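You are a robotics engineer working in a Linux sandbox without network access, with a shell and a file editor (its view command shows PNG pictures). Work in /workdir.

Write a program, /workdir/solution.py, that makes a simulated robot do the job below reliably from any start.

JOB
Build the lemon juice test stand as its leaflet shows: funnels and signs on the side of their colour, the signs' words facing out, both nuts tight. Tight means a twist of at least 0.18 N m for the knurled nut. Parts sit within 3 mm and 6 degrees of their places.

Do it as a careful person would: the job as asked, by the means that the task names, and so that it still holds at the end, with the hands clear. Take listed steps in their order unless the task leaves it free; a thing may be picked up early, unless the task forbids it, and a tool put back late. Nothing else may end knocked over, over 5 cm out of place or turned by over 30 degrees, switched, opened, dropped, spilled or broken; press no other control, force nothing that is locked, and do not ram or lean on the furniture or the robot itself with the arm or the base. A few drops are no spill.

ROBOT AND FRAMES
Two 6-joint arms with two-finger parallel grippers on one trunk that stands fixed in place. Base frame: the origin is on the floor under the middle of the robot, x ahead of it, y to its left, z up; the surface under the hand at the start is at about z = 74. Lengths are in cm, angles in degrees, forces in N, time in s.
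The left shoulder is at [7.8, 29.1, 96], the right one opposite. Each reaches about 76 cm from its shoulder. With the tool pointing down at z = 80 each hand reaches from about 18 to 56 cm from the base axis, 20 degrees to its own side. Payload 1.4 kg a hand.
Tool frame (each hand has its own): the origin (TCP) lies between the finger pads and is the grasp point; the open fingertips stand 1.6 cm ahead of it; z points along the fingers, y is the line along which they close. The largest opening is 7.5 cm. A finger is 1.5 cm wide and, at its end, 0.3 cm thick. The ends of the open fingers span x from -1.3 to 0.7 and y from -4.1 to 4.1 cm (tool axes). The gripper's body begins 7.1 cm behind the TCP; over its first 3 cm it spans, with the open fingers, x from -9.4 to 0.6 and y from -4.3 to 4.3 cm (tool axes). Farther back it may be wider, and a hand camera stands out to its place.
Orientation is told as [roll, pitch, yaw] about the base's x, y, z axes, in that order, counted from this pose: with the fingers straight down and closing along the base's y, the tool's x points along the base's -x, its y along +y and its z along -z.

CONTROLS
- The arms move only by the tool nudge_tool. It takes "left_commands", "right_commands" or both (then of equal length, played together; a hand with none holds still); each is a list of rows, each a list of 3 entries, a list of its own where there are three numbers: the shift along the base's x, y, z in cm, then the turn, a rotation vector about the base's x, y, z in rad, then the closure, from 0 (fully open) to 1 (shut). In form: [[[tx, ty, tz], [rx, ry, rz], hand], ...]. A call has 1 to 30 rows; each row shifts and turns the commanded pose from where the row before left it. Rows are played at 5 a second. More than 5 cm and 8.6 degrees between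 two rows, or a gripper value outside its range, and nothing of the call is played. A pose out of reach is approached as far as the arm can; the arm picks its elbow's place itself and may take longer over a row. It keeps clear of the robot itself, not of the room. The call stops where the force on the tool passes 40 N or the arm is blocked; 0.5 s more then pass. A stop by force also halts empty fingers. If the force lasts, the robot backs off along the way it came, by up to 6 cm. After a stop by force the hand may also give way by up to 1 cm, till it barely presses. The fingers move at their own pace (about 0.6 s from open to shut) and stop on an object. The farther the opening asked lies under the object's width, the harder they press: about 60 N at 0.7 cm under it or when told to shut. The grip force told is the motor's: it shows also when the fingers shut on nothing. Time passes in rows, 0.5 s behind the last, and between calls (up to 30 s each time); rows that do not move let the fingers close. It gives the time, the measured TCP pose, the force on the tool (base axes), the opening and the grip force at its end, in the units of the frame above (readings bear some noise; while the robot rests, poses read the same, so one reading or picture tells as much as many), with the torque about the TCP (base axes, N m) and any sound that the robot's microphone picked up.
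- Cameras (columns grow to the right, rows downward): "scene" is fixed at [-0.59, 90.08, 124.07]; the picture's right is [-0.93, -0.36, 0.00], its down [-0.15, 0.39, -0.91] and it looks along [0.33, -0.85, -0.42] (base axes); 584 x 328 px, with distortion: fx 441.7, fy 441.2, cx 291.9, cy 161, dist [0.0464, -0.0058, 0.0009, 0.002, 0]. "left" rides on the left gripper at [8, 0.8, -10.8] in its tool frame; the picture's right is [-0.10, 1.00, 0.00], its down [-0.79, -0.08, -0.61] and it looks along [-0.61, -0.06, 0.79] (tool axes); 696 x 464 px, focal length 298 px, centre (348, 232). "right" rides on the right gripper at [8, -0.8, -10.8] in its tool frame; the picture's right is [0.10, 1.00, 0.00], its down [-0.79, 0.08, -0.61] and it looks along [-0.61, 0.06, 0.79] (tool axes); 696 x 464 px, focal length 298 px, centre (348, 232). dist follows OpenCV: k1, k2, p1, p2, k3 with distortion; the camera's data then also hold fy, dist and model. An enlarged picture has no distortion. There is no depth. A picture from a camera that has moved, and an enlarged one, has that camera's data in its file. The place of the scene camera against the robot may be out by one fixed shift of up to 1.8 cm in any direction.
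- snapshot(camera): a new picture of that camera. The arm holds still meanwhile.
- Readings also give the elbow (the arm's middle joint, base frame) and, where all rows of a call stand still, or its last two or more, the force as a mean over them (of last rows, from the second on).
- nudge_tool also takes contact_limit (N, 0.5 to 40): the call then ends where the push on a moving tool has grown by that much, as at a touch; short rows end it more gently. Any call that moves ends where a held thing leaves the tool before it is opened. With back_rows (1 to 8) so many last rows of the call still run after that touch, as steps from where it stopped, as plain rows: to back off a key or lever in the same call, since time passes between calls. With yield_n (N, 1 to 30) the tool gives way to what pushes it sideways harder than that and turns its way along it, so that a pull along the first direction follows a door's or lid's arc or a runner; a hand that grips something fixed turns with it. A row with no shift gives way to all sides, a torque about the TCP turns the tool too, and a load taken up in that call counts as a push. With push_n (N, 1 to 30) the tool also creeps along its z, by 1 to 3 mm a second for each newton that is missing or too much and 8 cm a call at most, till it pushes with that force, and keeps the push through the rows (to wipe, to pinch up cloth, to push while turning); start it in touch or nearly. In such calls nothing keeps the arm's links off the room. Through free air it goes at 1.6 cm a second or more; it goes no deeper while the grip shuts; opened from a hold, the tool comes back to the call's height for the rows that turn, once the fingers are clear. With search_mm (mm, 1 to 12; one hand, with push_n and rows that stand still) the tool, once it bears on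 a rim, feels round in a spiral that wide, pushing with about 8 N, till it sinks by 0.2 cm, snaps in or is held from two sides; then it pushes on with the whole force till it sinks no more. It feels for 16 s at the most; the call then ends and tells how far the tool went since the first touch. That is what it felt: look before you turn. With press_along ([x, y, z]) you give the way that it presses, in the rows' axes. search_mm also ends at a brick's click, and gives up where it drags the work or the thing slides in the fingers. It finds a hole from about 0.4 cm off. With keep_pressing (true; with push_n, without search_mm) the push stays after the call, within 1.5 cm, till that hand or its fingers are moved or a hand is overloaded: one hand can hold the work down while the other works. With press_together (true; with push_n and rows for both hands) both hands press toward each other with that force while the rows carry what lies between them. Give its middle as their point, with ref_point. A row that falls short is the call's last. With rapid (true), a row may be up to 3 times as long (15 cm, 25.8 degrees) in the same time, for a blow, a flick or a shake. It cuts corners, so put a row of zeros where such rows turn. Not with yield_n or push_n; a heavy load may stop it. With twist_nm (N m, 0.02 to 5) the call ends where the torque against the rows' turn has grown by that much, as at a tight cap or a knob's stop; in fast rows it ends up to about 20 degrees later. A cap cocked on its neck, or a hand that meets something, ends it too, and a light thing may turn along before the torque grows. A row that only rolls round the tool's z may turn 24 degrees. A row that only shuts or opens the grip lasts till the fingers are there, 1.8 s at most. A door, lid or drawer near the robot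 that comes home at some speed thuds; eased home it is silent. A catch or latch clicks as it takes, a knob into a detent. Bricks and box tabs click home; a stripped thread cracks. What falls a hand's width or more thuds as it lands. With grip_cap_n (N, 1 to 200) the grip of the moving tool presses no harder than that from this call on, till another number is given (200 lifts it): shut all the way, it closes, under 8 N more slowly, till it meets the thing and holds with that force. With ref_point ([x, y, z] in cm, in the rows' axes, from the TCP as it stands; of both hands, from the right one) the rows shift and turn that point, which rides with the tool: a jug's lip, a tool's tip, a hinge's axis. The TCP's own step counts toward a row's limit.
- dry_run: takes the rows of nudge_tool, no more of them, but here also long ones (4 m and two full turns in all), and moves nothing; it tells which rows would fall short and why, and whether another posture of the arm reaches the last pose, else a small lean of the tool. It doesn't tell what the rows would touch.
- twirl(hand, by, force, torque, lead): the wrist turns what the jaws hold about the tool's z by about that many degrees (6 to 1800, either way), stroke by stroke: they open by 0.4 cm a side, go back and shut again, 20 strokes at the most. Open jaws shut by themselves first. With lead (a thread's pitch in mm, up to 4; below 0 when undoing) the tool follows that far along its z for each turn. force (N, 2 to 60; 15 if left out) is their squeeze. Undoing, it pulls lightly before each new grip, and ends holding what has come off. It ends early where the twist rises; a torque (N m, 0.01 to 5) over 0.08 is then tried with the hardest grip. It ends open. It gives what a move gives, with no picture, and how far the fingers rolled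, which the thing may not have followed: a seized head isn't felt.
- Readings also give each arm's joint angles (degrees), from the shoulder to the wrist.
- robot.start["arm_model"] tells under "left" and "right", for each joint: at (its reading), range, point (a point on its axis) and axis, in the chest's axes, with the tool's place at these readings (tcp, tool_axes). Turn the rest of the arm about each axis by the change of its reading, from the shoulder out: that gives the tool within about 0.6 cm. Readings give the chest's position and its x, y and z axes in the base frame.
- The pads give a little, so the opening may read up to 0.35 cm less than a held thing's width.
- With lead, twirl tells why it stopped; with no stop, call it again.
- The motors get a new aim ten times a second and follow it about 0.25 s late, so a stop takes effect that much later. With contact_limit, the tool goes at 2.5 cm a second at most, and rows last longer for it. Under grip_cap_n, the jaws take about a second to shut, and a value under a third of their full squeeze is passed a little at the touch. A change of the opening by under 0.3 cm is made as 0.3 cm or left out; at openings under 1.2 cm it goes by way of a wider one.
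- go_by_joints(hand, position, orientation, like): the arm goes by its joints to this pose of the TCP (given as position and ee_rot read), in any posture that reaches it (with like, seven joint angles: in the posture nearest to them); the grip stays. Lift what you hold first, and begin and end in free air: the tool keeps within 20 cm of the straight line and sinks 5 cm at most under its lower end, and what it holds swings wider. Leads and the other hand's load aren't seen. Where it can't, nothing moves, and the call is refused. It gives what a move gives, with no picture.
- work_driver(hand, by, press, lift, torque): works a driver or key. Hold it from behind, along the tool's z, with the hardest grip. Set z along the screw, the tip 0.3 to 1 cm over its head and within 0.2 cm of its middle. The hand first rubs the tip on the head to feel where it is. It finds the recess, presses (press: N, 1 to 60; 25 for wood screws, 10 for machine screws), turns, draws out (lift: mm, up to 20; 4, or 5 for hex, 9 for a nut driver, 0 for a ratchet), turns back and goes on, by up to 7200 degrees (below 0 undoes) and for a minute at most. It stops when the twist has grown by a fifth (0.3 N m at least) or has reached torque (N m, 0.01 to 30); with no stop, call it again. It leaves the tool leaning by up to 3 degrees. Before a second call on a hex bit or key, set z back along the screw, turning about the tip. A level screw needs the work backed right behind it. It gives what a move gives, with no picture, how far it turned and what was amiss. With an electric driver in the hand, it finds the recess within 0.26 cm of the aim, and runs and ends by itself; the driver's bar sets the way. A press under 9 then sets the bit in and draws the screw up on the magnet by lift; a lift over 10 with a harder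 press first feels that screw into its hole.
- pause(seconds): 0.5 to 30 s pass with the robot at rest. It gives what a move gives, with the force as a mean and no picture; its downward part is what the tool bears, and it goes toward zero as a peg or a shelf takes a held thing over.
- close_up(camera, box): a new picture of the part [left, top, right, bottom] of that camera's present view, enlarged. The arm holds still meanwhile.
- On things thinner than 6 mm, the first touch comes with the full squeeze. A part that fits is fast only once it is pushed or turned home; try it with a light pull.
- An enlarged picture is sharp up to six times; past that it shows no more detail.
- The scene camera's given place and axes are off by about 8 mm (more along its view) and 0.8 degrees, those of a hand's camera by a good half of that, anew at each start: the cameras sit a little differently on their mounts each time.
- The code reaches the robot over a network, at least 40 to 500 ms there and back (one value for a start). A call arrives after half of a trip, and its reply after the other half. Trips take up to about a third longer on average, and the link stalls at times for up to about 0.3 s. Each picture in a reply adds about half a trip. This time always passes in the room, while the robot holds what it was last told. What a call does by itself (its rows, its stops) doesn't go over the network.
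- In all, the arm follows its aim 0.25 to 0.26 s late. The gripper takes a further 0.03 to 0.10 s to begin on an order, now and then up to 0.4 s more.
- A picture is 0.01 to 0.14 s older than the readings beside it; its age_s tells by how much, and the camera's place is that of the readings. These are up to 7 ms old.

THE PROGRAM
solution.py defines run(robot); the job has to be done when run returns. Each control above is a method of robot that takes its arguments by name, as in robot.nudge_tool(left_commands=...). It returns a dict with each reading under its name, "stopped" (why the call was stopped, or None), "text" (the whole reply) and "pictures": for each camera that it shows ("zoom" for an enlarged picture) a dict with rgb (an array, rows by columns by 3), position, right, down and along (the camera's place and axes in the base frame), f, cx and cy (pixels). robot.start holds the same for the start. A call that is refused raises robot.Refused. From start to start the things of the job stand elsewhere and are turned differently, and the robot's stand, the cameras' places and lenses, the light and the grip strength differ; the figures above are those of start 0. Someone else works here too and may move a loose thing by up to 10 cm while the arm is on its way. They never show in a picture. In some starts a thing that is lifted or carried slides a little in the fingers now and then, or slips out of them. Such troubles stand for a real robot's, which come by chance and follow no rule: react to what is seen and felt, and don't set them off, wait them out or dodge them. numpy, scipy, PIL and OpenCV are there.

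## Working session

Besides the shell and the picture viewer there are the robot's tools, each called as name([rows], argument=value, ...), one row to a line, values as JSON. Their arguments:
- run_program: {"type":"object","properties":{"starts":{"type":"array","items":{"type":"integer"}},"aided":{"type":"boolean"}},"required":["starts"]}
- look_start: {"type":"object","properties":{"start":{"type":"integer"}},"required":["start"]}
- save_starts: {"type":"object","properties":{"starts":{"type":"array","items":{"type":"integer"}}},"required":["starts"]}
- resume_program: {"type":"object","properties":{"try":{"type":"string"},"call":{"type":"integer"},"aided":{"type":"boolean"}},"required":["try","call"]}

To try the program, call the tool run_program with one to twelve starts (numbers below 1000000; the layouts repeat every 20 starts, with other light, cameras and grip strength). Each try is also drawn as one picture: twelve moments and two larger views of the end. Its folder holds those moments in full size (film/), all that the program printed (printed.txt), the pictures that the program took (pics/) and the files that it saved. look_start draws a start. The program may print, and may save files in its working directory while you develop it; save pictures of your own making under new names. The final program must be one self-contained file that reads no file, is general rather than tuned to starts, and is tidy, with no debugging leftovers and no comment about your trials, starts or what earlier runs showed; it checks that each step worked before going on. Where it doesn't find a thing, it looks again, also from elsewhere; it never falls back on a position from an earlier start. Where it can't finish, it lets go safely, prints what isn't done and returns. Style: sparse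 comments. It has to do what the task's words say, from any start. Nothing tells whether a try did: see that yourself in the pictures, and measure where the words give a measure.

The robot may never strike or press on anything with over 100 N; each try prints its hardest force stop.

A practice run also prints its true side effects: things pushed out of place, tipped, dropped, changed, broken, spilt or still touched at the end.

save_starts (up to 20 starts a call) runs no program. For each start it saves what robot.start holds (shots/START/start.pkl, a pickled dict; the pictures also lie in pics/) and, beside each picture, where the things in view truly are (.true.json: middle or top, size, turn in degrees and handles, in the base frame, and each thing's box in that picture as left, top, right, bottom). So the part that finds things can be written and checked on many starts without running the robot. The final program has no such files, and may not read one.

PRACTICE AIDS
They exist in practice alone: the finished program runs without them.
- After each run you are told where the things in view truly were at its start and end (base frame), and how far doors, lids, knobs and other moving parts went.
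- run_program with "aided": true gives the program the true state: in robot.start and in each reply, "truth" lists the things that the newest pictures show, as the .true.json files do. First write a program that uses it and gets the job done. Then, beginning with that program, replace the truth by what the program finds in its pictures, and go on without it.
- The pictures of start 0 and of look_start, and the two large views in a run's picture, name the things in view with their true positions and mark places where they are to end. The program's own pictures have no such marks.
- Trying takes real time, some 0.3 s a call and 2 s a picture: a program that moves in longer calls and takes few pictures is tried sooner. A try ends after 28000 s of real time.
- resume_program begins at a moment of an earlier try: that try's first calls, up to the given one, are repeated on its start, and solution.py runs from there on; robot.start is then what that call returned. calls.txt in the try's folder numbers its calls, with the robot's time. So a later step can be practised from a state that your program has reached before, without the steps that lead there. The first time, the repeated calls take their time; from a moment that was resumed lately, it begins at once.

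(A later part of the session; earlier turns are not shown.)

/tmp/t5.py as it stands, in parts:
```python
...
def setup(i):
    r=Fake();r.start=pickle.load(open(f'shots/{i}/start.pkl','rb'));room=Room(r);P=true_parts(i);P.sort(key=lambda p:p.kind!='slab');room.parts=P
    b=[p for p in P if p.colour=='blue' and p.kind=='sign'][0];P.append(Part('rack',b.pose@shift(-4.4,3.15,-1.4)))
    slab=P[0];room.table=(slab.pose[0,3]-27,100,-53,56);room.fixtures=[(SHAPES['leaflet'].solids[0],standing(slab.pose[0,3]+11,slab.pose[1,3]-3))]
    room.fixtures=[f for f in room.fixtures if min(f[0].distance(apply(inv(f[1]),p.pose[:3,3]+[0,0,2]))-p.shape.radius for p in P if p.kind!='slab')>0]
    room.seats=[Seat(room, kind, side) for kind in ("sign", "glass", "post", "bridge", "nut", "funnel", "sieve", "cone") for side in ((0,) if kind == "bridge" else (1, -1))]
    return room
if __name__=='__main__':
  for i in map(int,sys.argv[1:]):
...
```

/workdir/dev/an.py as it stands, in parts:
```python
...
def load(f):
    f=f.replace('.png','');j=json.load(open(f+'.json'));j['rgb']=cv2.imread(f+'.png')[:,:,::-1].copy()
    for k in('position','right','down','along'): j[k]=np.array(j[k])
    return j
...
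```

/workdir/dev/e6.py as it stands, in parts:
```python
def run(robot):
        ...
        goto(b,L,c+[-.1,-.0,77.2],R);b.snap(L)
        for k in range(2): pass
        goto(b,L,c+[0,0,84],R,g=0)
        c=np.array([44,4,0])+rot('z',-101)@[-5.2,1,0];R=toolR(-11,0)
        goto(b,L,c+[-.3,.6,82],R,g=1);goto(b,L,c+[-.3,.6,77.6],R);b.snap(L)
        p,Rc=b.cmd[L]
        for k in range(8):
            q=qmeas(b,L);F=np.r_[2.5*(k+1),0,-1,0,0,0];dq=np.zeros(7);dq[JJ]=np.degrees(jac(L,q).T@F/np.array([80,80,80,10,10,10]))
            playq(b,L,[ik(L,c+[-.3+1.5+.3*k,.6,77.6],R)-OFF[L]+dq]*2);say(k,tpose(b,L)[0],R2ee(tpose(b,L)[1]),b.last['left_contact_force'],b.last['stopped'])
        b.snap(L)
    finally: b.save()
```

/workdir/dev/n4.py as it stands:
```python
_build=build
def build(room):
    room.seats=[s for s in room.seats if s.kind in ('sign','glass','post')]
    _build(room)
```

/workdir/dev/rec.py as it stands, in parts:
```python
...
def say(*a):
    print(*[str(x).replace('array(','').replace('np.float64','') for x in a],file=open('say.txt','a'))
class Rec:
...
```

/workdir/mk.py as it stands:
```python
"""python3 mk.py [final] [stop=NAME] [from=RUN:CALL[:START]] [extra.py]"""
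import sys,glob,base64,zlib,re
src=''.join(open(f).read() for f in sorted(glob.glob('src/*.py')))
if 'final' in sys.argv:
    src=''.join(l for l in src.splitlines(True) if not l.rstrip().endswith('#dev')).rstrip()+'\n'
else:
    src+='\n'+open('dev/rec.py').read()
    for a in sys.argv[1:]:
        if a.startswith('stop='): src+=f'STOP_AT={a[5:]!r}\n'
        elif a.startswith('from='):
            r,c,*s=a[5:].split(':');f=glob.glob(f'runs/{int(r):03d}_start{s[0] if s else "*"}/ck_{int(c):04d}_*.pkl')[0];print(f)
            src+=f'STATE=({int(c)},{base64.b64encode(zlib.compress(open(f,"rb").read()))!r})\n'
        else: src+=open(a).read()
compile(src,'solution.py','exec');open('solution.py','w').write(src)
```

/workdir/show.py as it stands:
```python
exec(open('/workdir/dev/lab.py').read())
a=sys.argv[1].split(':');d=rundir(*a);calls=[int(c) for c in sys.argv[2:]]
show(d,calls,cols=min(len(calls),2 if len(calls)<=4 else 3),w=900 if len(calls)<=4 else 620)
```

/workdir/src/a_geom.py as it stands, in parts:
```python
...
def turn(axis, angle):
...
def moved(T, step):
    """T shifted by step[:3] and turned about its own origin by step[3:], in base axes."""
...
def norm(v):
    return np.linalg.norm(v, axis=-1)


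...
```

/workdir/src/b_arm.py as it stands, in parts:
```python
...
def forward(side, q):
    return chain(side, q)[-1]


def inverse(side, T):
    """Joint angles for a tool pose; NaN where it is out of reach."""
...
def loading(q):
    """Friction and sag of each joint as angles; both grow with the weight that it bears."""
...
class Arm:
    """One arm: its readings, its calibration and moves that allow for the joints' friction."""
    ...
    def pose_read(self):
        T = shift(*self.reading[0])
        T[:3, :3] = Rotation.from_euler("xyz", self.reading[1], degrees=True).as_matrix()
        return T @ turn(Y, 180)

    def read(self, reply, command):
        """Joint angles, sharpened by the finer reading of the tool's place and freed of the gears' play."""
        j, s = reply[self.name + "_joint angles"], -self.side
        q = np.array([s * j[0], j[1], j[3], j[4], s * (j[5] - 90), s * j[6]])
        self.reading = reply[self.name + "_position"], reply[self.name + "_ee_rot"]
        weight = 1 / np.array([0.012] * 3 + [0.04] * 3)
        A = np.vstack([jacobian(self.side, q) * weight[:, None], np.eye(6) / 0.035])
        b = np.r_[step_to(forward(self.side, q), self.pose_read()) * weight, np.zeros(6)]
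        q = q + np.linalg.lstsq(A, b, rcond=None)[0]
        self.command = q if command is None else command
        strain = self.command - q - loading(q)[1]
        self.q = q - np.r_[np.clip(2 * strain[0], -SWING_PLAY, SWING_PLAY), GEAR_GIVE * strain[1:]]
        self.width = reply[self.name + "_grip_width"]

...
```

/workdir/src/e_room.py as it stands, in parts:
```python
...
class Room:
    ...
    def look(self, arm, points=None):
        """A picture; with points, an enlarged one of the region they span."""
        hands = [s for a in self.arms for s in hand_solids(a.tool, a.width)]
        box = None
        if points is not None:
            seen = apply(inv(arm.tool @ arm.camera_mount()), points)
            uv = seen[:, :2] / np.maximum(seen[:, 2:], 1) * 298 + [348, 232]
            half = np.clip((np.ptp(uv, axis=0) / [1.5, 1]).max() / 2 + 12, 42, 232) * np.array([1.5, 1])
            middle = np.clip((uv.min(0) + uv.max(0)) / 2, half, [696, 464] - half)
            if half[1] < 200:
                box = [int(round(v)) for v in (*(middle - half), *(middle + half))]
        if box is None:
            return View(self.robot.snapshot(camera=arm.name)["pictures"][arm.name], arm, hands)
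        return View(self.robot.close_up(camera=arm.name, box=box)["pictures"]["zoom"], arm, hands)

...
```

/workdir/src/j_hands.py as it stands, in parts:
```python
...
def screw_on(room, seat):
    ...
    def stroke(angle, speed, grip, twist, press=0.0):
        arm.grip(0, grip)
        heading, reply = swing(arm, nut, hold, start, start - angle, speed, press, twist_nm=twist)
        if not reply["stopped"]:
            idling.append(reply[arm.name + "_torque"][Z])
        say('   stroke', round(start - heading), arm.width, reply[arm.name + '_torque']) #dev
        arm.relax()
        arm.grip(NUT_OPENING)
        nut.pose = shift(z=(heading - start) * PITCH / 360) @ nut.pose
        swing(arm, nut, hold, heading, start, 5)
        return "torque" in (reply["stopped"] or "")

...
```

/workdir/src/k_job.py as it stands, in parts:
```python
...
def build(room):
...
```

```bash
cd /workdir && cat > dev/mock.py <<'E'
"""control-flow smoke test: ideal arms with dry friction, vision that confirms every guess"""
exec(open('/tmp/t5.py').read().split("if __name__")[0])
import traceback
VERB='-v' in sys.argv
def say(*a):
    if VERB or not str(a[0]).startswith('  ') or 'TROUBLE' in str(a[0]): print(*[str(x).replace('array(','').replace('np.float64','') for x in a],flush=True)
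truth=lambda *a:None
checkpoint=lambda *a:None
class Mock:
    Refused=KeyError
    def __init__(s,start):
        s.start=start;s.t=0;s.log=[];s.cmd={};s.q={};s.w={'left':7.5,'right':7.5};s.hint=4;s.turns=0
        for n in('left','right'):
            a=Arm(s,n);s.cmd[n]=a.pose_read();s.q[n]=a.q
    def reply(s,stopped=None):
        r=dict(stopped=stopped,text='',time_s=s.t);s.log.append(0)
        for n,side in(('left',1),('right',-1)):
            q=s.q[n];T=forward(side,q);k=-side
            r[n+'_position']=T[:3,3];r[n+'_ee_rot']=Rotation.from_matrix((T@turn(Y,180))[:3,:3]).as_euler('xyz',degrees=True)
            r[n+'_joint angles']=[k*q[0],q[1],0,q[2],q[3],k*q[4]+90,k*q[5]];r[n+'_grip_width']=s.w[n];r[n+'_torque']=[0,0,.1+.5*(s.turns>12)];r[n+'_contact_force']=[0,0,0]
        return r
    def nudge_tool(s,left_commands=None,right_commands=None,**k):
        for n,side,rows in(('left',1,left_commands),('right',-1,right_commands)):
            for t,r,c in rows or[]:
                assert norm(np.array(t))<=5 and np.degrees(norm(np.array(r)))<=8.6 and len(rows)<=30
                s.cmd[n]=moved(s.cmd[n],np.r_[t,np.degrees(r)]);c_=inverse(side,s.cmd[n]);assert np.isfinite(c_).all()
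                f,g=loading(s.q[n]);s.q[n]=np.clip(s.q[n],c_-g-f,c_-g+f);s.w[n]=7.5*(1-c) if c<1 else (s.w[n] if getattr(s,'c'+n,0)==1 else s.hint);setattr(s,'c'+n,c)
        s.t+=.5+.2*len(left_commands or right_commands)
        if 'twist_nm' in k: s.turns+=1
        return s.reply('torque' if 'twist_nm' in k and s.turns>12 else None)
    def pic(s,name):
        r=s.reply();r['pictures']={name:dict(rgb=np.zeros((464,696,3),np.uint8),f=298,cx=348,cy=232)};return r
    def snapshot(s,camera): return s.pic(camera)
    def close_up(s,camera,box): return s.pic('zoom')
class Fit:
    def __init__(s,shape,guess,spread,views,others=(),search=True): s.pose=guess;s.good=True;s.match=s.weakest=.9;s.count=99;s.doubt=np.zeros(6)
_c=close_on
def close_on(arm,part,grasp,*a): arm.robot.hint=grasp.width-.05;return _c(arm,part,grasp,*a)
_s=screw_on
def screw_on(room,seat): room.robot.turns=0;room.robot.hint=2.5;return _s(room,seat)
if __name__=='__main__':
  for i in [int(a) for a in sys.argv[1:] if a.isdigit()]:
    room=setup(i);room.robot=m=Mock(room.robot.start)
    for a in room.arms: a.robot=m;a.wood=np.zeros(3)
    K=[a[2:].split(',') for a in sys.argv if a.startswith('k=')]
    if K: room.seats=[s for s in room.seats if s.kind in K[0]]
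    t=time.time()
    try: build(room)
    except Exception: print(traceback.format_exc()[-900:])
    print('layout',i,'sim',round(m.t),'calls',len(m.log),'cpu',round(time.time()-t))
E
(python3 dev/mock.py 3 k=sign,glass,post > /tmp/m3.txt 2>&1 &  python3 dev/mock.py 11 k=sign,glass,post > /tmp/m11.txt 2>&1; wait); cut -c1-200 /tmp/m3.txt /tmp/m11.txt
```

```text
0 0 red sign [('pick', 'left', 21, [56.3, 31.7])), ('air', 'right', 131, [37.68, -2.14])), ('air', 'left', 131, [29.94,  0.07])), ('air', 'right', 21, [38.15,  1.8 ])), ('seat', 'right', 21, [ 56.84, 
17.2 13 red sign [('air', 'right', 131, [37.68, -2.14])), ('air', 'left', 131, [29.94,  0.07])), ('air', 'right', 21, [38.15,  1.8 ])), ('seat', 'right', 21, [ 56.84, -14.4 ]))]
44.5 27 red sign [('air', 'left', 131, [29.94,  0.07])), ('air', 'right', 21, [38.15,  1.8 ])), ('seat', 'right', 21, [ 56.84, -14.4 ]))]
81.30000000000001 42 red sign [('air', 'right', 21, [38.15,  1.8 ])), ('seat', 'right', 21, [ 56.84, -14.4 ]))]
120.30000000000001 57 red sign [('seat', 'right', 21, [ 56.84, -14.4 ]))]
154.3999999999999 85 blue sign [('pick', 'left', 21, [58.7, 23.2])), ('seat', 'left', 21, [51.61,  6.56]))]
168.9999999999999 94 blue sign [('seat', 'left', 21, [51.61,  6.56]))]
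195.1999999999998 121 glass [('pick', 'right', 28, [36.4,  6.2])), ('seat', 'right', 28, [60.53, -7.7 ]))]
210.59999999999977 130 glass [('seat', 'right', 28, [60.53, -7.7 ]))]
232.6999999999997 152 glass [('pick', 'left', 28, [43. , 16.4])), ('seat', 'left', 28, [58.01,  2.39]))]
247.2999999999997 161 glass [('seat', 'left', 28, [58.01,  2.39]))]
266.29999999999967 180 post [('pick', 'left', 35, [64.1, 25.5])), ('table', 'left', 35, [46.3, -0.5])), ('pick', 'right', 28, [46.3, -0.5])), ('seat', 'right', 28, [ 62.29, -14.79]))]
275.99999999999966 188 post [('table', 'left', 35, [46.3, -0.5])), ('pick', 'right', 28, [46.3, -0.5])), ('seat', 'right', 28, [ 62.29, -14.79]))]
288.99999999999966 196 post [('pick', 'right', 28, [46.27, -0.46])), ('seat', 'right', 28, [ 62.29, -14.79]))]
304.19999999999965 205 post [('seat', 'right', 28, [ 62.29, -14.79]))]
324.0999999999997 225 post [('pick', 'left', 28, [62.1, 32.5])), ('seat', 'left', 28, [56.25,  9.47]))]
338.8999999999997 234 post [('seat', 'left', 28, [56.25,  9.47]))]
layout 3 sim 357 calls 253 cpu 9
0 0 red sign [('pick', 'left', 21, [55.9, 34.4])), ('air', 'right', 180, [36.19, -2.14])), ('air', 'left', 35, [36.43, -2.22])), ('seat', 'left', 35, [64.01,  8.71]))]
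17.4 13 red sign [('air', 'right', 180, [30.64, -2.27])), ('air', 'left', 35, [36.43, -2.22])), ('seat', 'left', 35, [64.01,  8.71]))]
46.1 27 red sign [('air', 'left', 35, [36.43, -2.22])), ('seat', 'left', 35, [64.01,  8.71]))]
80.9 42 red sign [('seat', 'left', 35, [64.01,  8.71]))]
123.99999999999996 72 blue sign [('pick', 'left', 21, [55.5, 25.6])), ('air', 'right', 138, [37.68, -2.14])), ('air', 'left', 56, [36.21, -1.83])), ('seat', 'left', 56, [ 60.26, -12.57]))]
133.29999999999993 80 blue sign [('air', 'right', 138, [37.68, -2.14])), ('air', 'left', 56, [36.21, -1.83])), ('seat', 'left', 56, [ 60.26, -12.57]))]
158.49999999999994 93 blue sign [('air', 'left', 56, [36.21, -1.83])), ('seat', 'left', 56, [ 60.26, -12.57]))]
193.2999999999999 108 blue sign [('seat', 'left', 56, [ 60.26, -12.57]))]
227.9999999999998 132 glass [('pick', 'left', 28, [30.5, -6.9])), ('seat', 'left', 28, [57.92,  4.09]))]
237.8999999999998 140 glass [('seat', 'left', 28, [57.92,  4.09]))]
255.39999999999975 158 post [('pick', 'left', 28, [61.3, 26.1])), ('seat', 'left', 28, [43. , 41.5]))]
265.4999999999998 166 post [('seat', 'left', 28, [43. , 41.5]))]
279.09999999999974 174 glass [('pick', 'left', 56, [76.3, 28.4])), ('seat', 'left', 56, [56.11, -6.15]))]
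292.69999999999965 183 glass [('seat', 'left', 56, [56.11, -6.15]))]
313.5999999999997 203 post [('pick', 'left', 28, [61.7, 33.3])), ('seat', 'left', 28, [59.19, 11.28]))]
327.3999999999997 212 post [('seat', 'left', 28, [59.19, 11.28]))]
353.29999999999984 238 post [('pick', 'left', 49, [42.96, 41.46])), ('seat', 'left', 49, [ 54.84, -13.34]))]
368.8999999999998 247 post [('seat', 'left', 49, [ 54.84, -13.34]))]
layout 11 sim 395 calls 268 cpu 38
```

```bash
cd /workdir && python3 mk.py dev/n4.py
```

```text
(no output)
```

run_program(starts=[3,11], aided=true)

```text
start 3: the program ran to its end; ended at 556 s after 344 calls; force stops 0; side effects: none; picture: runs/035_start3/film.png
truly, at the start (base frame, cm): marble slab middle [58.3, -2.9, 75.1], turned -76.0 degrees; funnel bridge middle [38.9, -14.5, 74.6], turned -91.0 degrees; square post middle [62.1, 32.5, 81.4], turned -74.0 degrees; test glass middle [36.4, 6.2, 77.8], turned 34.0 degrees; blue sign middle [58.7, 23.2, 77.7], turned -74.0 degrees; blue funnel middle [63.3, -38.7, 76.7], turned -70.0 degrees; pip sieve middle [48.3, -27.5, 75.6], turned -89.0 degrees; reamer cone middle [38.7, -35.2, 76.7], turned -153.0 degrees; square post middle [64.1, 25.5, 81.4], turned -74.0 degrees; test glass middle [43.0, 16.4, 77.8], turned 123.0 degrees; red sign middle [56.3, 31.7, 77.7], turned -74.0 degrees; red funnel middle [60.0, -25.2, 76.7], turned -87.0 degrees; pip sieve middle [49.4, -47.3, 75.6], turned 26.0 degrees; reamer cone middle [35.6, -44.3, 76.7], turned 27.0 degrees; knurled nut middle [46.4, 27.3, 74.8], turned 107.0 degrees; knurled nut middle [36.8, 34.8, 74.8], turned -94.0 degrees
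truly, at the end (base frame, cm): marble slab middle [58.3, -2.9, 75.1], turned -76.0 degrees; funnel bridge middle [38.9, -14.5, 74.6], turned -91.0 degrees; square post middle [56.2, 9.5, 81.6], turned -77.0 degrees; test glass middle [60.5, -7.7, 79.3], turned 3.0 degrees; blue sign middle [51.5, 6.6, 77.5], turned -76.0 degrees; blue funnel middle [63.3, -38.7, 76.7], turned -70.0 degrees; pip sieve middle [48.3, -27.5, 75.6], turned -89.0 degrees; reamer cone middle [38.7, -35.2, 76.7], turned -153.0 degrees; square post middle [62.4, -14.7, 81.6], turned -165.0 degrees; test glass middle [57.9, 2.4, 79.3], turned 121.0 degrees; red sign middle [56.9, -14.3, 77.5], turned -76.0 degrees; red funnel middle [60.0, -25.2, 76.7], turned -87.0 degrees; pip sieve middle [49.4, -47.3, 75.6], turned 26.0 degrees; reamer cone middle [35.6, -44.3, 76.7], turned 27.0 degrees; knurled nut middle [46.4, 27.3, 74.8], turned 107.0 degrees; post holder middle [60.4, 28.5, 75.2], turned -74.0 degrees

start 11: the program ran to its end; ended at 1064 s after 687 calls; force stops 0; side effects: none; picture: runs/035_start11/film.png
truly, at the start (base frame, cm): marble slab middle [58.0, -1.2, 75.1], turned 80.0 degrees; funnel bridge middle [41.0, 0.0, 74.6], turned -95.0 degrees; square post middle [61.7, 33.3, 81.4], turned -93.0 degrees; test glass middle [30.5, -6.9, 77.8], turned -15.0 degrees; blue sign middle [55.5, 25.6, 77.7], turned -93.0 degrees; blue funnel middle [71.3, -45.9, 76.7], turned 121.0 degrees; pip sieve middle [50.5, -24.3, 75.6], turned -109.0 degrees; reamer cone middle [31.7, -15.3, 76.7], turned -78.0 degrees; square post middle [61.3, 26.1, 81.4], turned -93.0 degrees; test glass middle [76.3, 28.4, 77.8], turned -35.0 degrees; red sign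 middle [55.9, 34.4, 77.7], turned -93.0 degrees; red funnel middle [65.0, -30.8, 76.7], turned 86.0 degrees; pip sieve middle [45.6, -47.4, 75.6], turned 3.0 degrees; reamer cone middle [37.8, -30.0, 76.7], turned 153.0 degrees; knurled nut middle [41.1, 17.7, 74.8], turned -1.0 degrees; knurled nut middle [39.2, 35.1, 74.8], turned 98.0 degrees
truly, at the end (base frame, cm): marble slab middle [58.0, -1.2, 75.1], turned 80.0 degrees; funnel bridge middle [41.0, 0.0, 74.6], turned -95.0 degrees; square post middle [61.7, 33.3, 81.4], turned -93.0 degrees; test glass middle [57.9, 4.1, 79.3], turned 22.0 degrees; blue sign middle [60.3, -12.6, 77.5], turned 81.0 degrees; blue funnel middle [71.3, -45.9, 76.7], turned 121.0 degrees; pip sieve middle [50.5, -24.3, 75.6], turned -109.0 degrees; reamer cone middle [31.7, -15.3, 76.7], turned -78.0 degrees; square post middle [61.3, 26.1, 81.4], turned -93.0 degrees; test glass middle [79.6, 33.8, 77.8], turned -33.0 degrees; red sign middle [63.9, 8.7, 77.5], turned 79.0 degrees; red funnel middle [65.0, -30.8, 76.7], turned 86.0 degrees; pip sieve middle [45.6, -47.4, 75.6], turned 3.0 degrees; reamer cone middle [37.8, -30.0, 76.7], turned 153.0 degrees; knurled nut middle [41.1, 17.7, 74.8], turned -1.0 degrees; post holder middle [58.8, 29.9, 75.2], turned -93.0 degrees
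 recent call last):
  File "solution.py", line 2001, in run
    else: _run(r)
          ~~~~^^^
  File "solution.py", line 1937, in run
    build(room)
    ~~~~~^^^^^^
  File "solution.py", line 2020, in build
    _build(room)
    ~~~~~~^^^^^^
  File "solution.py", line 1925, in build
    fill(room, seat)
    ~~~~^^^^^^^^^^^^
  File "solution.py", line 1918, in fill
    make_way(room, part, goals)
    ~~~~~~~~^^^^^^^^^^^^^^^^^^^
  File "solution.py", line 1905, in make_way
    raise Trouble(f"no grasp gets the {part.name} to its place")
<run_path>.Trouble: no grasp gets the glass to its place
```

```bash
cd /workdir; grep -v "cand\|TRUE" runs/035_start3/say.txt | cut -c1-170 | sed -n 4,62p; echo; grep -v "^  " runs/035_start11/say.txt | cut -c1-190 | head -50;  grep -n "TROUBLE\|STOP\|SOUND\|DROP\|REACH\|found again" runs/035_start*/say.txt | cut -c1-200 | head -40
```

```text
CK 46 survey 85.2 64
85.2 47 red sign [('pick', 'left', 21, [56.82, 31.13])), ('air', 'right', 131, [37.68, -2.14])), ('air', 'left', 131, [29.94,  0.07])), ('air', 'right', 21, [38.15,  1.8 
    see red sign 0.92 0.86 54 [-0.14  0.14  0.02  0.01  0.14 -0.12]
    came [ 0.23  0.08  0.16  0.27 -0.19  0.3 ]
     trim 1 [0.13 0.08 0.17 0.14 0.01 0.23]
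    sank [0.09 0.07 0.16 0.22 0.08 0.25]
    width 5.54
    held red sign 0.95 0.94 33 [ 0.4   0.04  0.38 -0.35  1.21 -0.06]
    held red sign 0.93 0.89 53 [-0.04 -0.    0.01  0.04 -0.61  0.05]
116.7 58 red sign [('air', 'right', 131, [37.68, -2.14])), ('air', 'left', 131, [29.94,  0.07])), ('air', 'right', 21, [38.15,  1.8 ])), ('seat', 'right', 21, [ 56.74, -1
    held red sign 0.93 0.87 53 [-0.    0.    0.    0.03 -0.08  0.06]
    offered 0.84 0.81 52 [-0.05  0.03  0.    1.35 -0.09  0.28]
    came [-0.15  0.    0.03  0.21  0.    0.18]
    offered 0.82 0.81 52 [-0.04 -0.14 -0.05  0.1  -0.02 -0.25]
    came [-0.22  0.02  0.11  0.36  0.07  0.18]
    offered 0.78 0.74 52 [-0.04  0.02 -0.01  0.18  0.15 -0.14]
    came [-0.16 -0.01  0.27  0.16 -0.24  0.29]
    width 0.33
    held red sign 0.88 0.68 55 [ 0.02  0.01 -0.04  0.19  0.69 -0.27]
148.5 72 red sign [('air', 'left', 131, [29.94,  0.07])), ('air', 'right', 21, [38.15,  1.8 ])), ('seat', 'right', 21, [ 56.74, -15.01]))]
    held red sign 0.88 0.73 55 [ 0.01 -0.01 -0.01 -0.28  0.11  0.33]
    offered 0.89 0.72 71 [-0.28  0.06 -0.25  0.63  0.46 -2.01]
    came [-0.03 -0.    0.06 -0.04 -0.14 -0.17]
    offered 0.81 0.61 67 [-0.06 -0.05  0.   -0.07  0.01  0.  ]
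    came [ 0.02  0.15  0.02 -0.2  -0.11  0.04]
    offered 0.79 0.64 68 [ 0.01  0.   -0.05 -0.06  0.02 -0.03]
    came [ 0.03 -0.02 -0.02 -0.35 -0.29 -0.08]
    width 0.34
    held red sign 0.96 0.92 54 [ 0.05 -0.06 -0.08  1.48  1.88  1.56]
189.6 87 red sign [('air', 'right', 21, [38.15,  1.8 ])), ('seat', 'right', 21, [ 56.74, -15.01]))]
    held red sign 0.86 0.83 54 [ 0.01  0.02 -0.01 -0.5   0.23 -0.27]
    offered 0.95 0.9 67 [ 0.26 -0.18  0.1   1.75  0.65  0.06]
    came [-0.12  0.04 -0.26 -0.43  0.05  0.09]
    offered 0.94 0.89 67 [ 0.06 -0.02 -0.07 -0.04  0.03 -0.01]
    came [-0.13  0.15  0.02 -0.24 -0.12  0.05]
    offered 0.93 0.84 67 [ 0.06 -0.04 -0.03 -0.09 -0.04 -0.08]
    came [ 0.    0.01 -0.04 -0.37 -0.06 -0.33]
    width 5.54
    held red sign 0.89 0.76 51 [ 0.19 -0.   -0.05  0.02  0.93  0.34]
232.3 102 red sign [('seat', 'right', 22, [ 56.74, -15.01]))]
    held red sign 0.94 0.9 51 [ 0.01  0.   -0.01 -0.08 -0.15  0.06]
    base slab 0.87 0.62 257 [-0.02 -0.14 -0.   -0.09 -0.28 -0.12]
    came [-0.17 -0.05  1.32  0.12  0.48 -0.06]
     trim 2 [-0.1  -0.04 -0.36 -0.38  0.07  0.03]
    held red sign 0.93 0.89 51 [-0.   -0.   -0.    0.04 -0.09 -0.03]
    base slab 0.91 0.83 214 [-0.01  0.04  0.06  0.15  0.02 -0.13]
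     trim 1 [-0.12 -0.04 -0.39 -0.32  0.15 -0.16]
    probe 1.0 [-0.06  0.01  0.92  0.2   0.29  0.18]
    wiggle [0.   0.04 0.95 0.2  0.2  0.23]
    held red sign 0.96 0.94 36 [ 0.02 -0.    0.    0.03  0.56 -0.  ]
    base slab 0.89 0.82 209 [0.01 0.03 0.03 0.08 0.16 0.03]
    seen [-0.04  0.01  0.91 -0.04  0.58  0.2 ]
    came [-0.23  0.    1.23  0.07  0.7  -0.21]
     trim 1 [-0.06 -0.04 -0.22 -0.1  -0.03  0.25]
    held red sign 0.93 0.89 51 [-0.03  0.    0.   -0.02 -0.61  0.01]
    base slab 0.91 0.83 211 [-0.02 -0.05 -0.06 -0.13 -0.11 -0.05]
     trim 2 [-0.13 -0.07 -0.33 -0.28  0.49 -0.32]
    probe 1.0 [ 0.03  0.05  0.85  0.21 -0.17  0.22]
    wiggle [ 0.09  0.1   0.06  0.21 -0.26  0.37]

calibrated 17 [57.41  0.59] 82.14342791933615 [[ 1.98,  1.01, -0.78,  5.83,  0.23,  0.32,  0.49,  0.28, -0.44, -0.35, -0.04,  0.18,  0.58, -0.37, -0.03]), [ 2.34,  0.66, -0.47, -2.43,  0.5 ,
leaflet 1.9378792
stock [ 28.   98.5 -57.5  53. ] [('slab', [57.41,  0.59]), 82), ('bridge', [40.41,  1.36]), 87), ('red funnel', [ 64.85, -29.  ]), 89), ('blue funnel', [ 71.71, -44.3 ]), 123), ('cone', [ 38
CK 46 survey 90.5 65
90.5 47 red sign [('pick', 'left', 21, [54.26, 36.36])), ('air', 'right', 180, [36.19, -2.14])), ('air', 'left', 42, [29.99, -1.9 ])), ('seat', 'left', 42, [63.05, 10.71]))]
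122.2 58 red sign [('air', 'right', 180, [36.19, -2.14])), ('air', 'left', 42, [29.99, -1.9 ])), ('seat', 'left', 42, [63.05, 10.71]))]
158.5 73 red sign [('air', 'left', 42, [29.99, -1.9 ])), ('seat', 'left', 42, [63.05, 10.71]))]
202.6 88 red sign [('seat', 'left', 43, [63.05, 10.71]))]
CK 126 sign1 261.4 169
261.4 127 blue sign [('pick', 'left', 21, [54.11, 27.56])), ('air', 'right', 180, [36.19, -2.14])), ('air', 'left', 56, [29.74, -1.75])), ('seat', 'left', 56, [ 60.16, -10.79]))]
277.5 137 blue sign [('air', 'right', 180, [36.19, -2.14])), ('air', 'left', 56, [29.74, -1.75])), ('seat', 'left', 56, [ 60.16, -10.79]))]
312.9 152 blue sign [('air', 'left', 56, [29.74, -1.75])), ('seat', 'left', 56, [ 60.16, -10.79]))]
355.3 167 blue sign [('seat', 'left', 58, [ 60.16, -10.79]))]
530.8 311 blue sign [('seat', 'left', 57, [ 60.03, -11.12]))]
532.7 312 blue sign [('seat', 'left', 57, [ 60.03, -11.12]))]
674.9 442 blue sign [('seat', 'left', 59, [ 60.1 , -10.91]))]
678.8 443 blue sign [('seat', 'left', 59, [ 60.1 , -10.91]))]
824.2 573 blue sign [('seat', 'left', 60, [ 60.05, -10.95]))]
828.2 574 blue sign [('air', 'right', 131, [35.99, -1.9 ])), ('air', 'left', 131, [29.94,  0.07])), ('air', 'right', 49, [36.03,  1.71])), ('seat', 'right', 49, [ 60.05, -10.95]))]
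864.9 589 blue sign [('air', 'left', 131, [29.94,  0.07])), ('air', 'right', 49, [36.03,  1.71])), ('seat', 'right', 49, [ 60.05, -10.95]))]
906.5 605 blue sign [('air', 'right', 49, [36.03,  1.71])), ('seat', 'right', 49, [ 60.05, -10.95]))]
952.3 620 blue sign [('seat', 'right', 51, [ 60.05, -10.95]))]
CK 642 sign-1 992.5 717
992.5 643 glass [('pick', 'left', 28, [30.15, -6.17])), ('seat', 'left', 28, [57.22,  5.96]))]
1012.8 653 glass [('seat', 'left', 27, [57.22,  5.96]))]
CK 678 glass1 1044.3 765
1044.3 679 glass [('pick', 'left', 56, [74.71, 30.85])), ('seat', 'left', 56, [55.73, -4.58]))]
Traceback (most recent call last):
<run_path>.NoWay: no grasp gets the glass to its place

During handling of the above exception, another exception occurred:

Traceback (most recent call last):
<run_path>.Trouble: no grasp gets the glass to its place

runs/035_start11/say.txt:137:   STOP 201 stopped in row 6 (left hand): the arm was blocked; the commanded pose is now the measured one
runs/035_start11/say.txt:160:   STOP 233 stopped in row 6 (left hand): the arm was blocked; the commanded pose is now the measured one
runs/035_start11/say.txt:183:   STOP 273 stopped in row 6 (left hand): the arm was blocked; the commanded pose is now the measured one
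runs/035_start11/say.txt:206:   STOP 310 stopped in row 6 (left hand): the arm was blocked; the commanded pose is now the measured one
runs/035_start11/say.txt:207:    TROUBLE the blue sign does not go in
runs/035_start11/say.txt:209:   STOP 311 stopped in row 4 (left hand): the arm was blocked; the commanded pose is now the measured one
runs/035_start11/say.txt:210:    TROUBLE stopped in row 4 (left hand): the arm was blocked; the commanded pose is now the measured one
runs/035_start11/say.txt:225:   STOP 330 stopped in row 6 (left hand): the arm was blocked; the commanded pose is now the measured one
runs/035_start11/say.txt:237:   STOP 348 stopped in row 6 (left hand): the arm was blocked; the commanded pose is now the measured one
runs/035_start11/say.txt:249:   STOP 368 stopped in row 6 (left hand): the arm was blocked; the commanded pose is now the measured one
runs/035_start11/say.txt:272:   STOP 397 stopped in row 6 (left hand): the arm was blocked; the commanded pose is now the measured one
runs/035_start11/say.txt:306:    TROUBLE the blue sign does not go in
runs/035_start11/say.txt:308:   STOP 442 stopped in row 4 (left hand): the arm was blocked; the commanded pose is now the measured one
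runs/035_start11/say.txt:309:    TROUBLE stopped in row 4 (left hand): the arm was blocked; the commanded pose is now the measured one
runs/035_start11/say.txt:324:   STOP 462 stopped in row 6 (left hand): the arm was blocked; the commanded pose is now the measured one
runs/035_start11/say.txt:347:   STOP 496 stopped in row 6 (left hand): the arm was blocked; the commanded pose is now the measured one
runs/035_start11/say.txt:359:   STOP 510 stopped in row 6 (left hand): the arm was blocked; the commanded pose is now the measured one
runs/035_start11/say.txt:382:   STOP 538 stopped in row 6 (left hand): the arm was blocked; the commanded pose is now the measured one
runs/035_start11/say.txt:405:    TROUBLE the blue sign does not go in
runs/035_start11/say.txt:407:   STOP 573 stopped in row 4 (left hand): the arm was blocked; the commanded pose is now the measured one
runs/035_start11/say.txt:408:    TROUBLE stopped in row 4 (left hand): the arm was blocked; the commanded pose is now the measured one
runs/035_start11/say.txt:488:    found again [78.78 36.55]
```

```bash
cd /workdir && sed -n '120,165p;480,495p' runs/035_start11/say.txt | grep -v "TRUE" | cut -c1-170; cat /tmp/q1.py; python3 /tmp/q1.py runs/035_start11 196 203 left
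```

```text
    probe 1.0 [-0.17 -0.12  0.94 -0.12 -1.1   0.44]
    wiggle [-0.06 -0.33  0.92 -0.04 -2.01  0.55]
    held blue sign 0.97 0.94 30 [-0.03 -0.01  0.03  0.09 -0.4  -0.15]
    base slab 0.77 0.61 135 [-0.04 -0.29 -0.15 -0.38  0.01 -0.17]
    seen [ 0.05 -0.05  1.01  0.11 -2.39  0.73]
    came [-0.24 -0.12  1.06 -0.29  0.18  0.13]
     trim 1 [-0.02  0.06 -0.19  0.28  0.37 -0.64]
    held blue sign 0.83 0.6 45 [ 0.01 -0.01 -0.01 -0.04  0.03 -0.16]
    base slab 0.82 0.72 115 [ 0.07  0.21  0.19  0.32 -0.01 -0.16]
     trim 2 [-0.05  0.01 -0.15 -0.91  0.73  0.17]
    probe 1.0 [-0.   -0.06  0.93  0.85 -0.68 -0.16]
    wiggle [ 0.14 -0.28  0.92  0.39 -1.85  0.24]
    held blue sign 0.96 0.94 30 [-0.   -0.   -0.01  0.07 -0.02 -0.05]
    base slab 0.79 0.69 124 [-0.02 -0.21 -0.16 -0.25  0.   -0.04]
    seen [ 0.16 -0.08  1.05  0.56 -1.86  0.24]
   STOP 201 stopped in row 6 (left hand): the arm was blocked; the commanded pose is now the measured one
    came [-0.02  0.16  1.09  0.06  0.23  0.21]
     trim 1 [-0.03 -0.01 -0.2   0.93 -0.38 -0.94]
    held blue sign 0.83 0.68 45 [ 0.   -0.   -0.   -0.07 -0.06 -0.16]
    base slab 0.78 0.65 116 [ 0.03  0.24  0.16  0.29  0.01 -0.02]
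     trim 3 [-0.05  0.04 -0.16  0.31 -0.22 -0.5 ]
    probe 1.0 [-0.02 -0.05  0.98 -0.35  0.28  0.42]
    wiggle [ 0.24 -0.3   0.97 -0.94 -0.57  0.55]
    held blue sign 0.97 0.96 30 [ 0.01  0.01 -0.01 -0.07  0.1   0.15]
    base slab 0.81 0.67 125 [-0.01 -0.24 -0.11 -0.22  0.05  0.01]
    seen [ 0.24 -0.06  1.03 -0.55 -0.55  0.52]
    came [-0.01 -0.04  1.34 -0.21  0.19 -0.27]
     trim 1 [-0.04  0.09 -0.42  0.89 -0.23 -0.25]
    held blue sign 0.79 0.54 45 [ 0.03  0.01 -0.03 -0.04  0.26  0.2 ]
    base slab 0.8 0.64 141 [ 0.03  0.21  0.14  0.19 -0.09  0.07]
     trim 6 [-0.13  0.13 -0.71  0.48 -0.18 -0.29]
    probe 1.0 [-0.25  0.08  0.91  0.11  0.84  0.22]
    wiggle [ 0.04 -0.15  0.9  -0.5  -0.02  0.37]
    held blue sign 0.95 0.89 30 [-0.02 -0.    0.01  0.04 -0.21 -0.05]
    base slab 0.81 0.65 128 [-0.05 -0.23 -0.17 -0.3   0.05 -0.03]
    seen [ 0.13  0.06  1.02 -0.29 -0.27  0.4 ]
   STOP 233 stopped in row 6 (left hand): the arm was blocked; the commanded pose is now the measured one
    came [-0.08 -0.03  1.24 -0.22  0.44 -0.27]
     trim 2 [ 0.07 -0.06 -0.13  0.92 -0.55 -0.45]
    held blue sign 0.77 0.5 45 [ 0.03 -0.01 -0.02 -0.03  0.07 -0.26]
    base slab 0.82 0.76 114 [ 0.07  0.31  0.15  0.28 -0.    0.  ]
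     trim 6 [-0.03  0.08 -0.08  0.36  0.04  0.05]
    result [  0.14   0.08   0.21   0.31   0.17 -45.17]
CK 678 glass1 1044.3 765
1044.3 679 glass [('pick', 'left', 56, [74.71, 30.85])), ('seat', 'left', 56, [55.73, -4.58]))]
    see glass 0.05 0.02 158 [ 0.03 -0.    0.03 -0.01  0.06  0.  ]
      cand glass 0.66 0.31 0.21 433 [78.78 36.55]
      cand glass 0.45 0.2 0.14 433 [77.   37.18]
      cand glass 0.37 0.22 0.15 466 [83.67 37.16]
    found again [78.78 36.55]
Traceback (most recent call last):
  File "solution.py", line 1914, in fill
    if step_on(room, part, goals, seat):
       ~~~~~~~^^^^^^^^^^^^^^^^^^^^^^^^^
  File "solution.py", line 1861, in step_on
    steps = Planner(room, part, goals).steps()
  File "solution.py", line 1411, in steps
import pickle,sys,numpy as np
np.set_printoptions(precision=2,suppress=True,linewidth=200)
L=pickle.load(open(f'/workdir/runs/{sys.argv[1]}/log.pkl','rb'))
a,b=int(sys.argv[2]),int(sys.argv[3]);h=sys.argv[4] if len(sys.argv)>4 else 'left'
for i in range(a,min(b,len(L))):
    n,kw,r=L[i]
    rows=kw.get(h+'_commands')
    print(i,n,len(rows) if rows else '', r.get(h+'_joint angles'),r.get(h+'_position'),r.get(h+'_contact_force'),r.get('stopped'))
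    if rows and len(rows)<=3: print('     ',[(np.round(x[0],2).tolist(),np.degrees(x[1]).round(1).tolist()) for x in rows])Traceback (most recent call last):
  File "/tmp/q1.py", line 3, in <module>
    L=pickle.load(open(f'/workdir/runs/{sys.argv[1]}/log.pkl','rb'))
                  ~~~~^^^^^^^^^^^^^^^^^^^^^^^^^^^^^^^^^^^^^^^^^^^^^
FileNotFoundError: [Errno 2] No such file or directory: '/workdir/runs/runs/035_start11/log.pkl'
```

View /workdir/runs/035_start11/film.png

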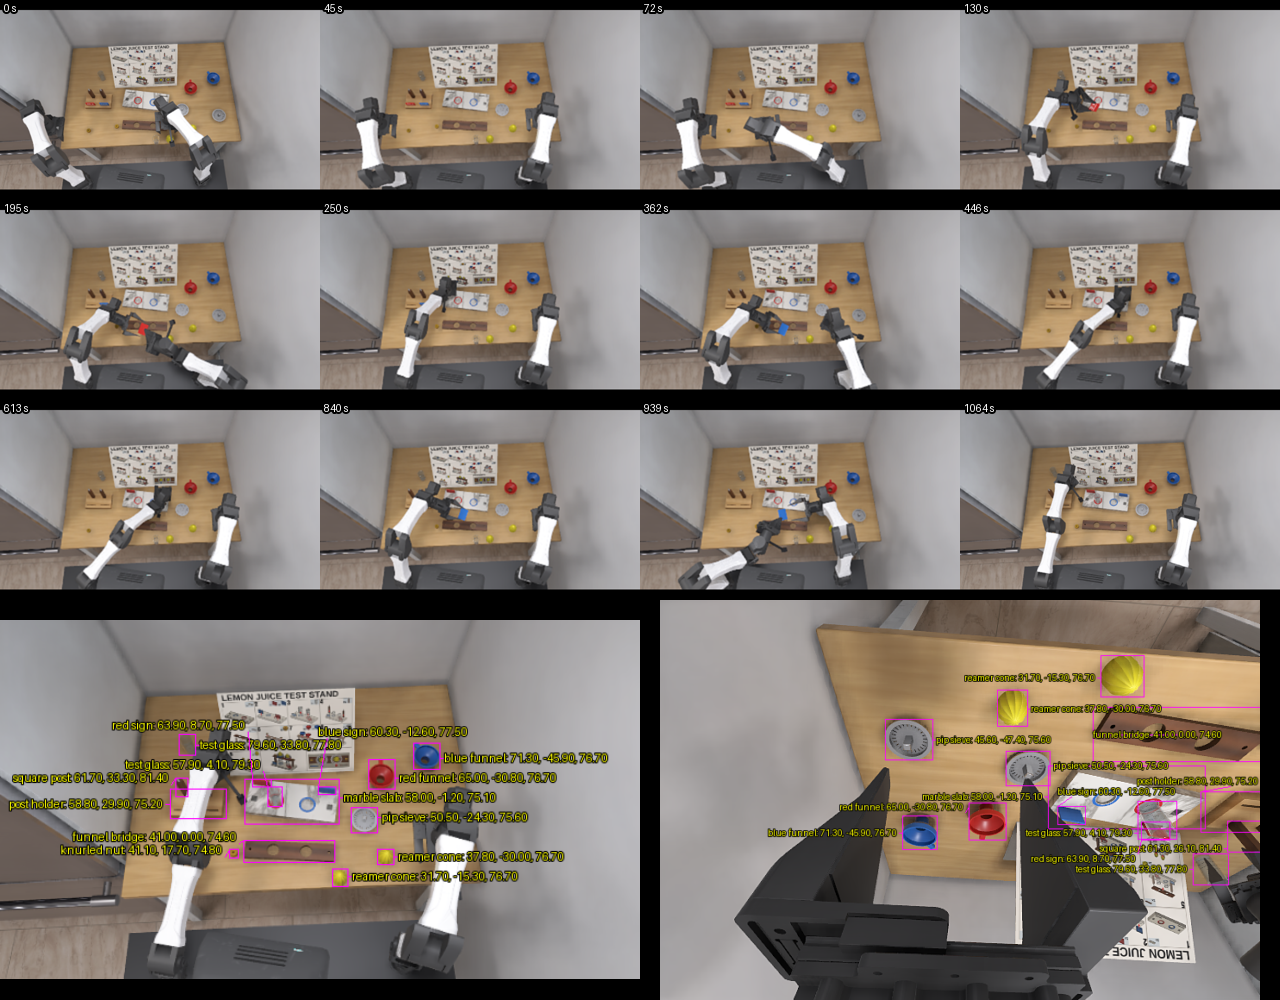

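```bash
cd /workdir && python3 /tmp/q1.py 035_start11 183 206 left | grep -v "^   " | cut -c1-190; python3 - <<'E'
import pickle
L=pickle.load(open('/workdir/runs/035_start11/log.pkl','rb'))
print(L[201][2]['text'][:700])
E
python3 show.py 35:11 172 178 186 193 2>&1 | tail -3
```

```text
183 nudge_tool 3 [45.8, 70.1, 0.0, 50.1, 0.2, 120.3, 21.6] [58.73, -14.18, 82.94] [2.6, -2.5, 0.7] None
184 nudge_tool 5 [45.9, 70.5, 0.0, 50.4, 0.0, 120.2, 21.7] [58.56, -14.14, 82.34] [-6.4, 7.4, 4.6] None
185 nudge_tool 8 [46.1, 70.8, 0.0, 50.5, -0.9, 120.9, 21.3] [58.53, -14.27, 82.14] [0.0, 1.3, 5.6] None
186 snapshot  None None None None
187 close_up  None None None None
188 nudge_tool 6 [46.1, 69.1, 0.0, 50.6, -0.4, 121.4, 21.0] [58.71, -14.29, 83.95] [2.2, -1.9, -0.1] None
189 nudge_tool 8 [45.4, 71.3, 0.0, 47.3, 3.6, 118.8, 22.5] [58.72, -14.22, 82.43] [-9.9, 9.9, 1.2] None
190 nudge_tool 1 [45.4, 71.5, 0.0, 46.8, 3.4, 119.0, 22.4] [58.89, -14.31, 82.65] [6.7, -7.8, 0.8] None
191 nudge_tool 3 [45.4, 71.4, 0.0, 47.0, 3.3, 119.5, 22.5] [58.96, -14.15, 82.69] [3.0, -2.8, 0.3] None
192 snapshot  None None None None
193 close_up  None None None None
194 nudge_tool 1 [45.4, 71.3, 0.0, 47.2, 3.2, 119.5, 22.4] [58.95, -14.12, 82.67] [-1.7, 0.9, -0.1] None
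195 nudge_tool 3 [45.4, 71.4, 0.0, 47.0, 3.1, 119.5, 21.3] [59.0, -14.1, 82.76] [4.0, -3.0, 0.9] None
196 nudge_tool 3 [45.4, 71.3, 0.0, 47.1, 3.0, 119.5, 20.4] [59.03, -14.02, 82.72] [-0.8, 0.0, 0.4] None
197 nudge_tool 5 [45.5, 71.7, 0.0, 47.1, 2.9, 119.5, 20.5] [58.96, -14.04, 82.36] [-1.5, 3.1, 3.3] None
198 nudge_tool 8 [45.7, 71.7, 0.0, 48.1, 1.0, 120.3, 20.5] [58.89, -14.14, 82.19] [0.9, -1.7, 7.5] None
199 snapshot  None None None None
200 close_up  None None None None
201 nudge_tool 6 [45.7, 70.9, 0.0, 47.4, 2.5, 120.7, 20.4] [59.03, -14.09, 83.28] [1.2, -0.9, 0.2] stopped in row 6 (left hand): the arm was blocked; the commanded pose is now the measured o
202 nudge_tool 6 [45.1, 71.6, 0.0, 46.5, 4.1, 118.7, 21.8] [59.0, -14.0, 82.46] [-9.7, 9.5, 1.5] None
203 nudge_tool 1 [45.1, 71.6, 0.0, 46.1, 4.4, 118.8, 21.7] [59.1, -13.97, 82.69] [0.2, 0.5, 0.4] None
204 nudge_tool 3 [45.1, 71.6, 0.0, 46.1, 4.4, 118.8, 22.9] [59.09, -14.08, 82.7] [-0.8, 0.3, -0.2] None
205 snapshot  None None None None
time_s: 408.9
left_position: [59.03, -14.09, 83.28]
left_ee_rot: [-7.1, -63.7, -3.2]
left_contact_force: [1.2, -0.9, 0.2]
left_torque: [-0.02, -0.02, 0.01]
left_grip_width: 5.55
left_finger_force: 20.6
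left_joint angles: [45.7, 70.9, 0.0, 47.4, 2.5, 120.7, 20.4]
left_elbow: [24.81, 10.69, 104.71]
right_position: [27.54, -37.46, 105.09]
right_ee_rot: [0.6, -6.9, -3.3]
right_contact_force: [-0.6, -0.2, -0.2]
right_torque: [0.0, 0.02, -0.03]
right_grip_width: 2.24
right_finger_force: 0.0
right_joint angles: [-18.0, -4.1, 0.0, 91.4, 86.2, 87.7, -14.6]
right_elbow: [6.11, -30.01, 122.3]
left joints allow a turn about the tool's z of: [140.0, -90.0]
chest position: [0.01, 0.01, 95.99]
chest axes: 
```

View /workdir/v/a.png

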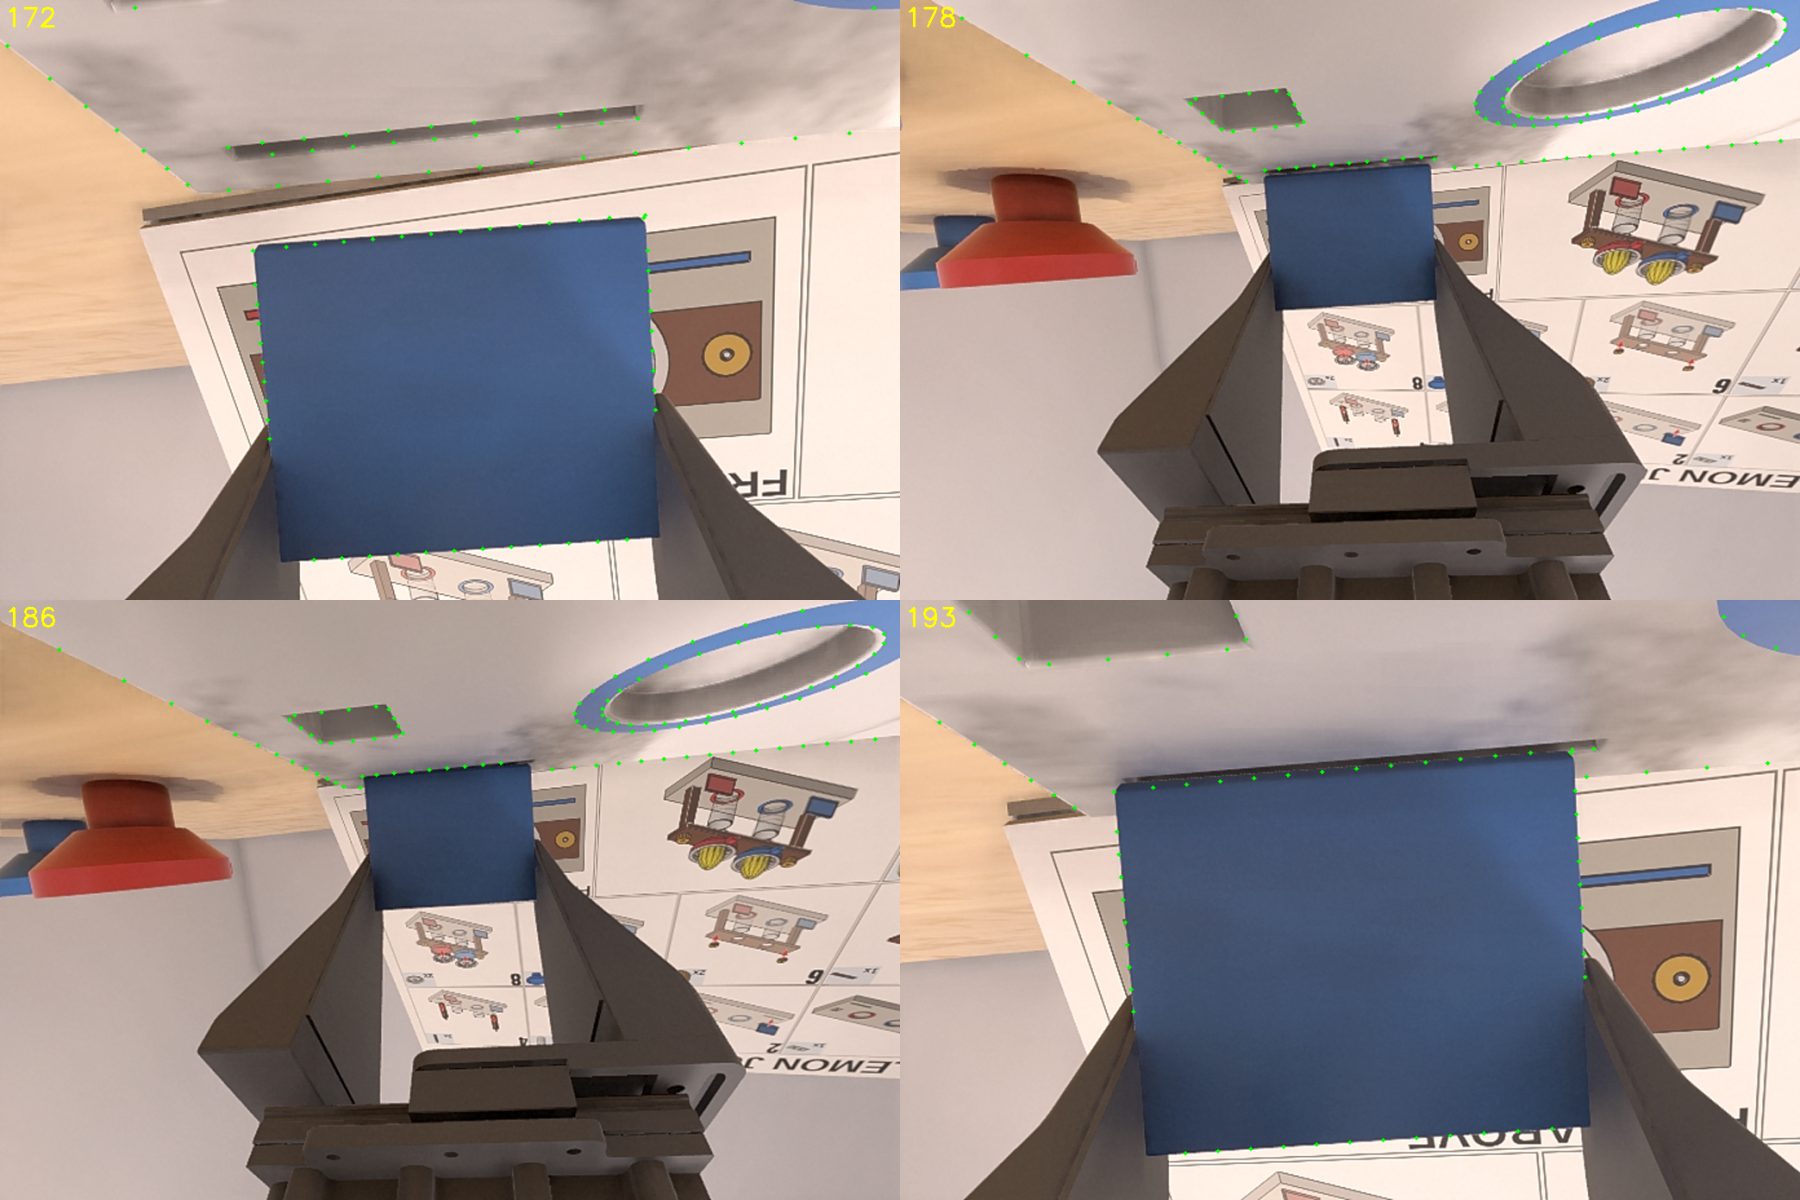

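```bash
cd /workdir && python3 - <<'E'
import cv2,numpy as np
d='runs/035_start11/'
ims=[cv2.imread(d+f'p{c}.png') for c in (187,200,214,232) ]
ims=[i for i in ims if i is not None]
out=[cv2.resize((255*(i[90:200,130:580]/255.)**.6).astype(np.uint8),None,fx=2.5,fy=2.5,interpolation=cv2.INTER_CUBIC) for i in ims]
cv2.imwrite('v/a.png',np.vstack(out));print(len(out))
E
```

```text
4
```

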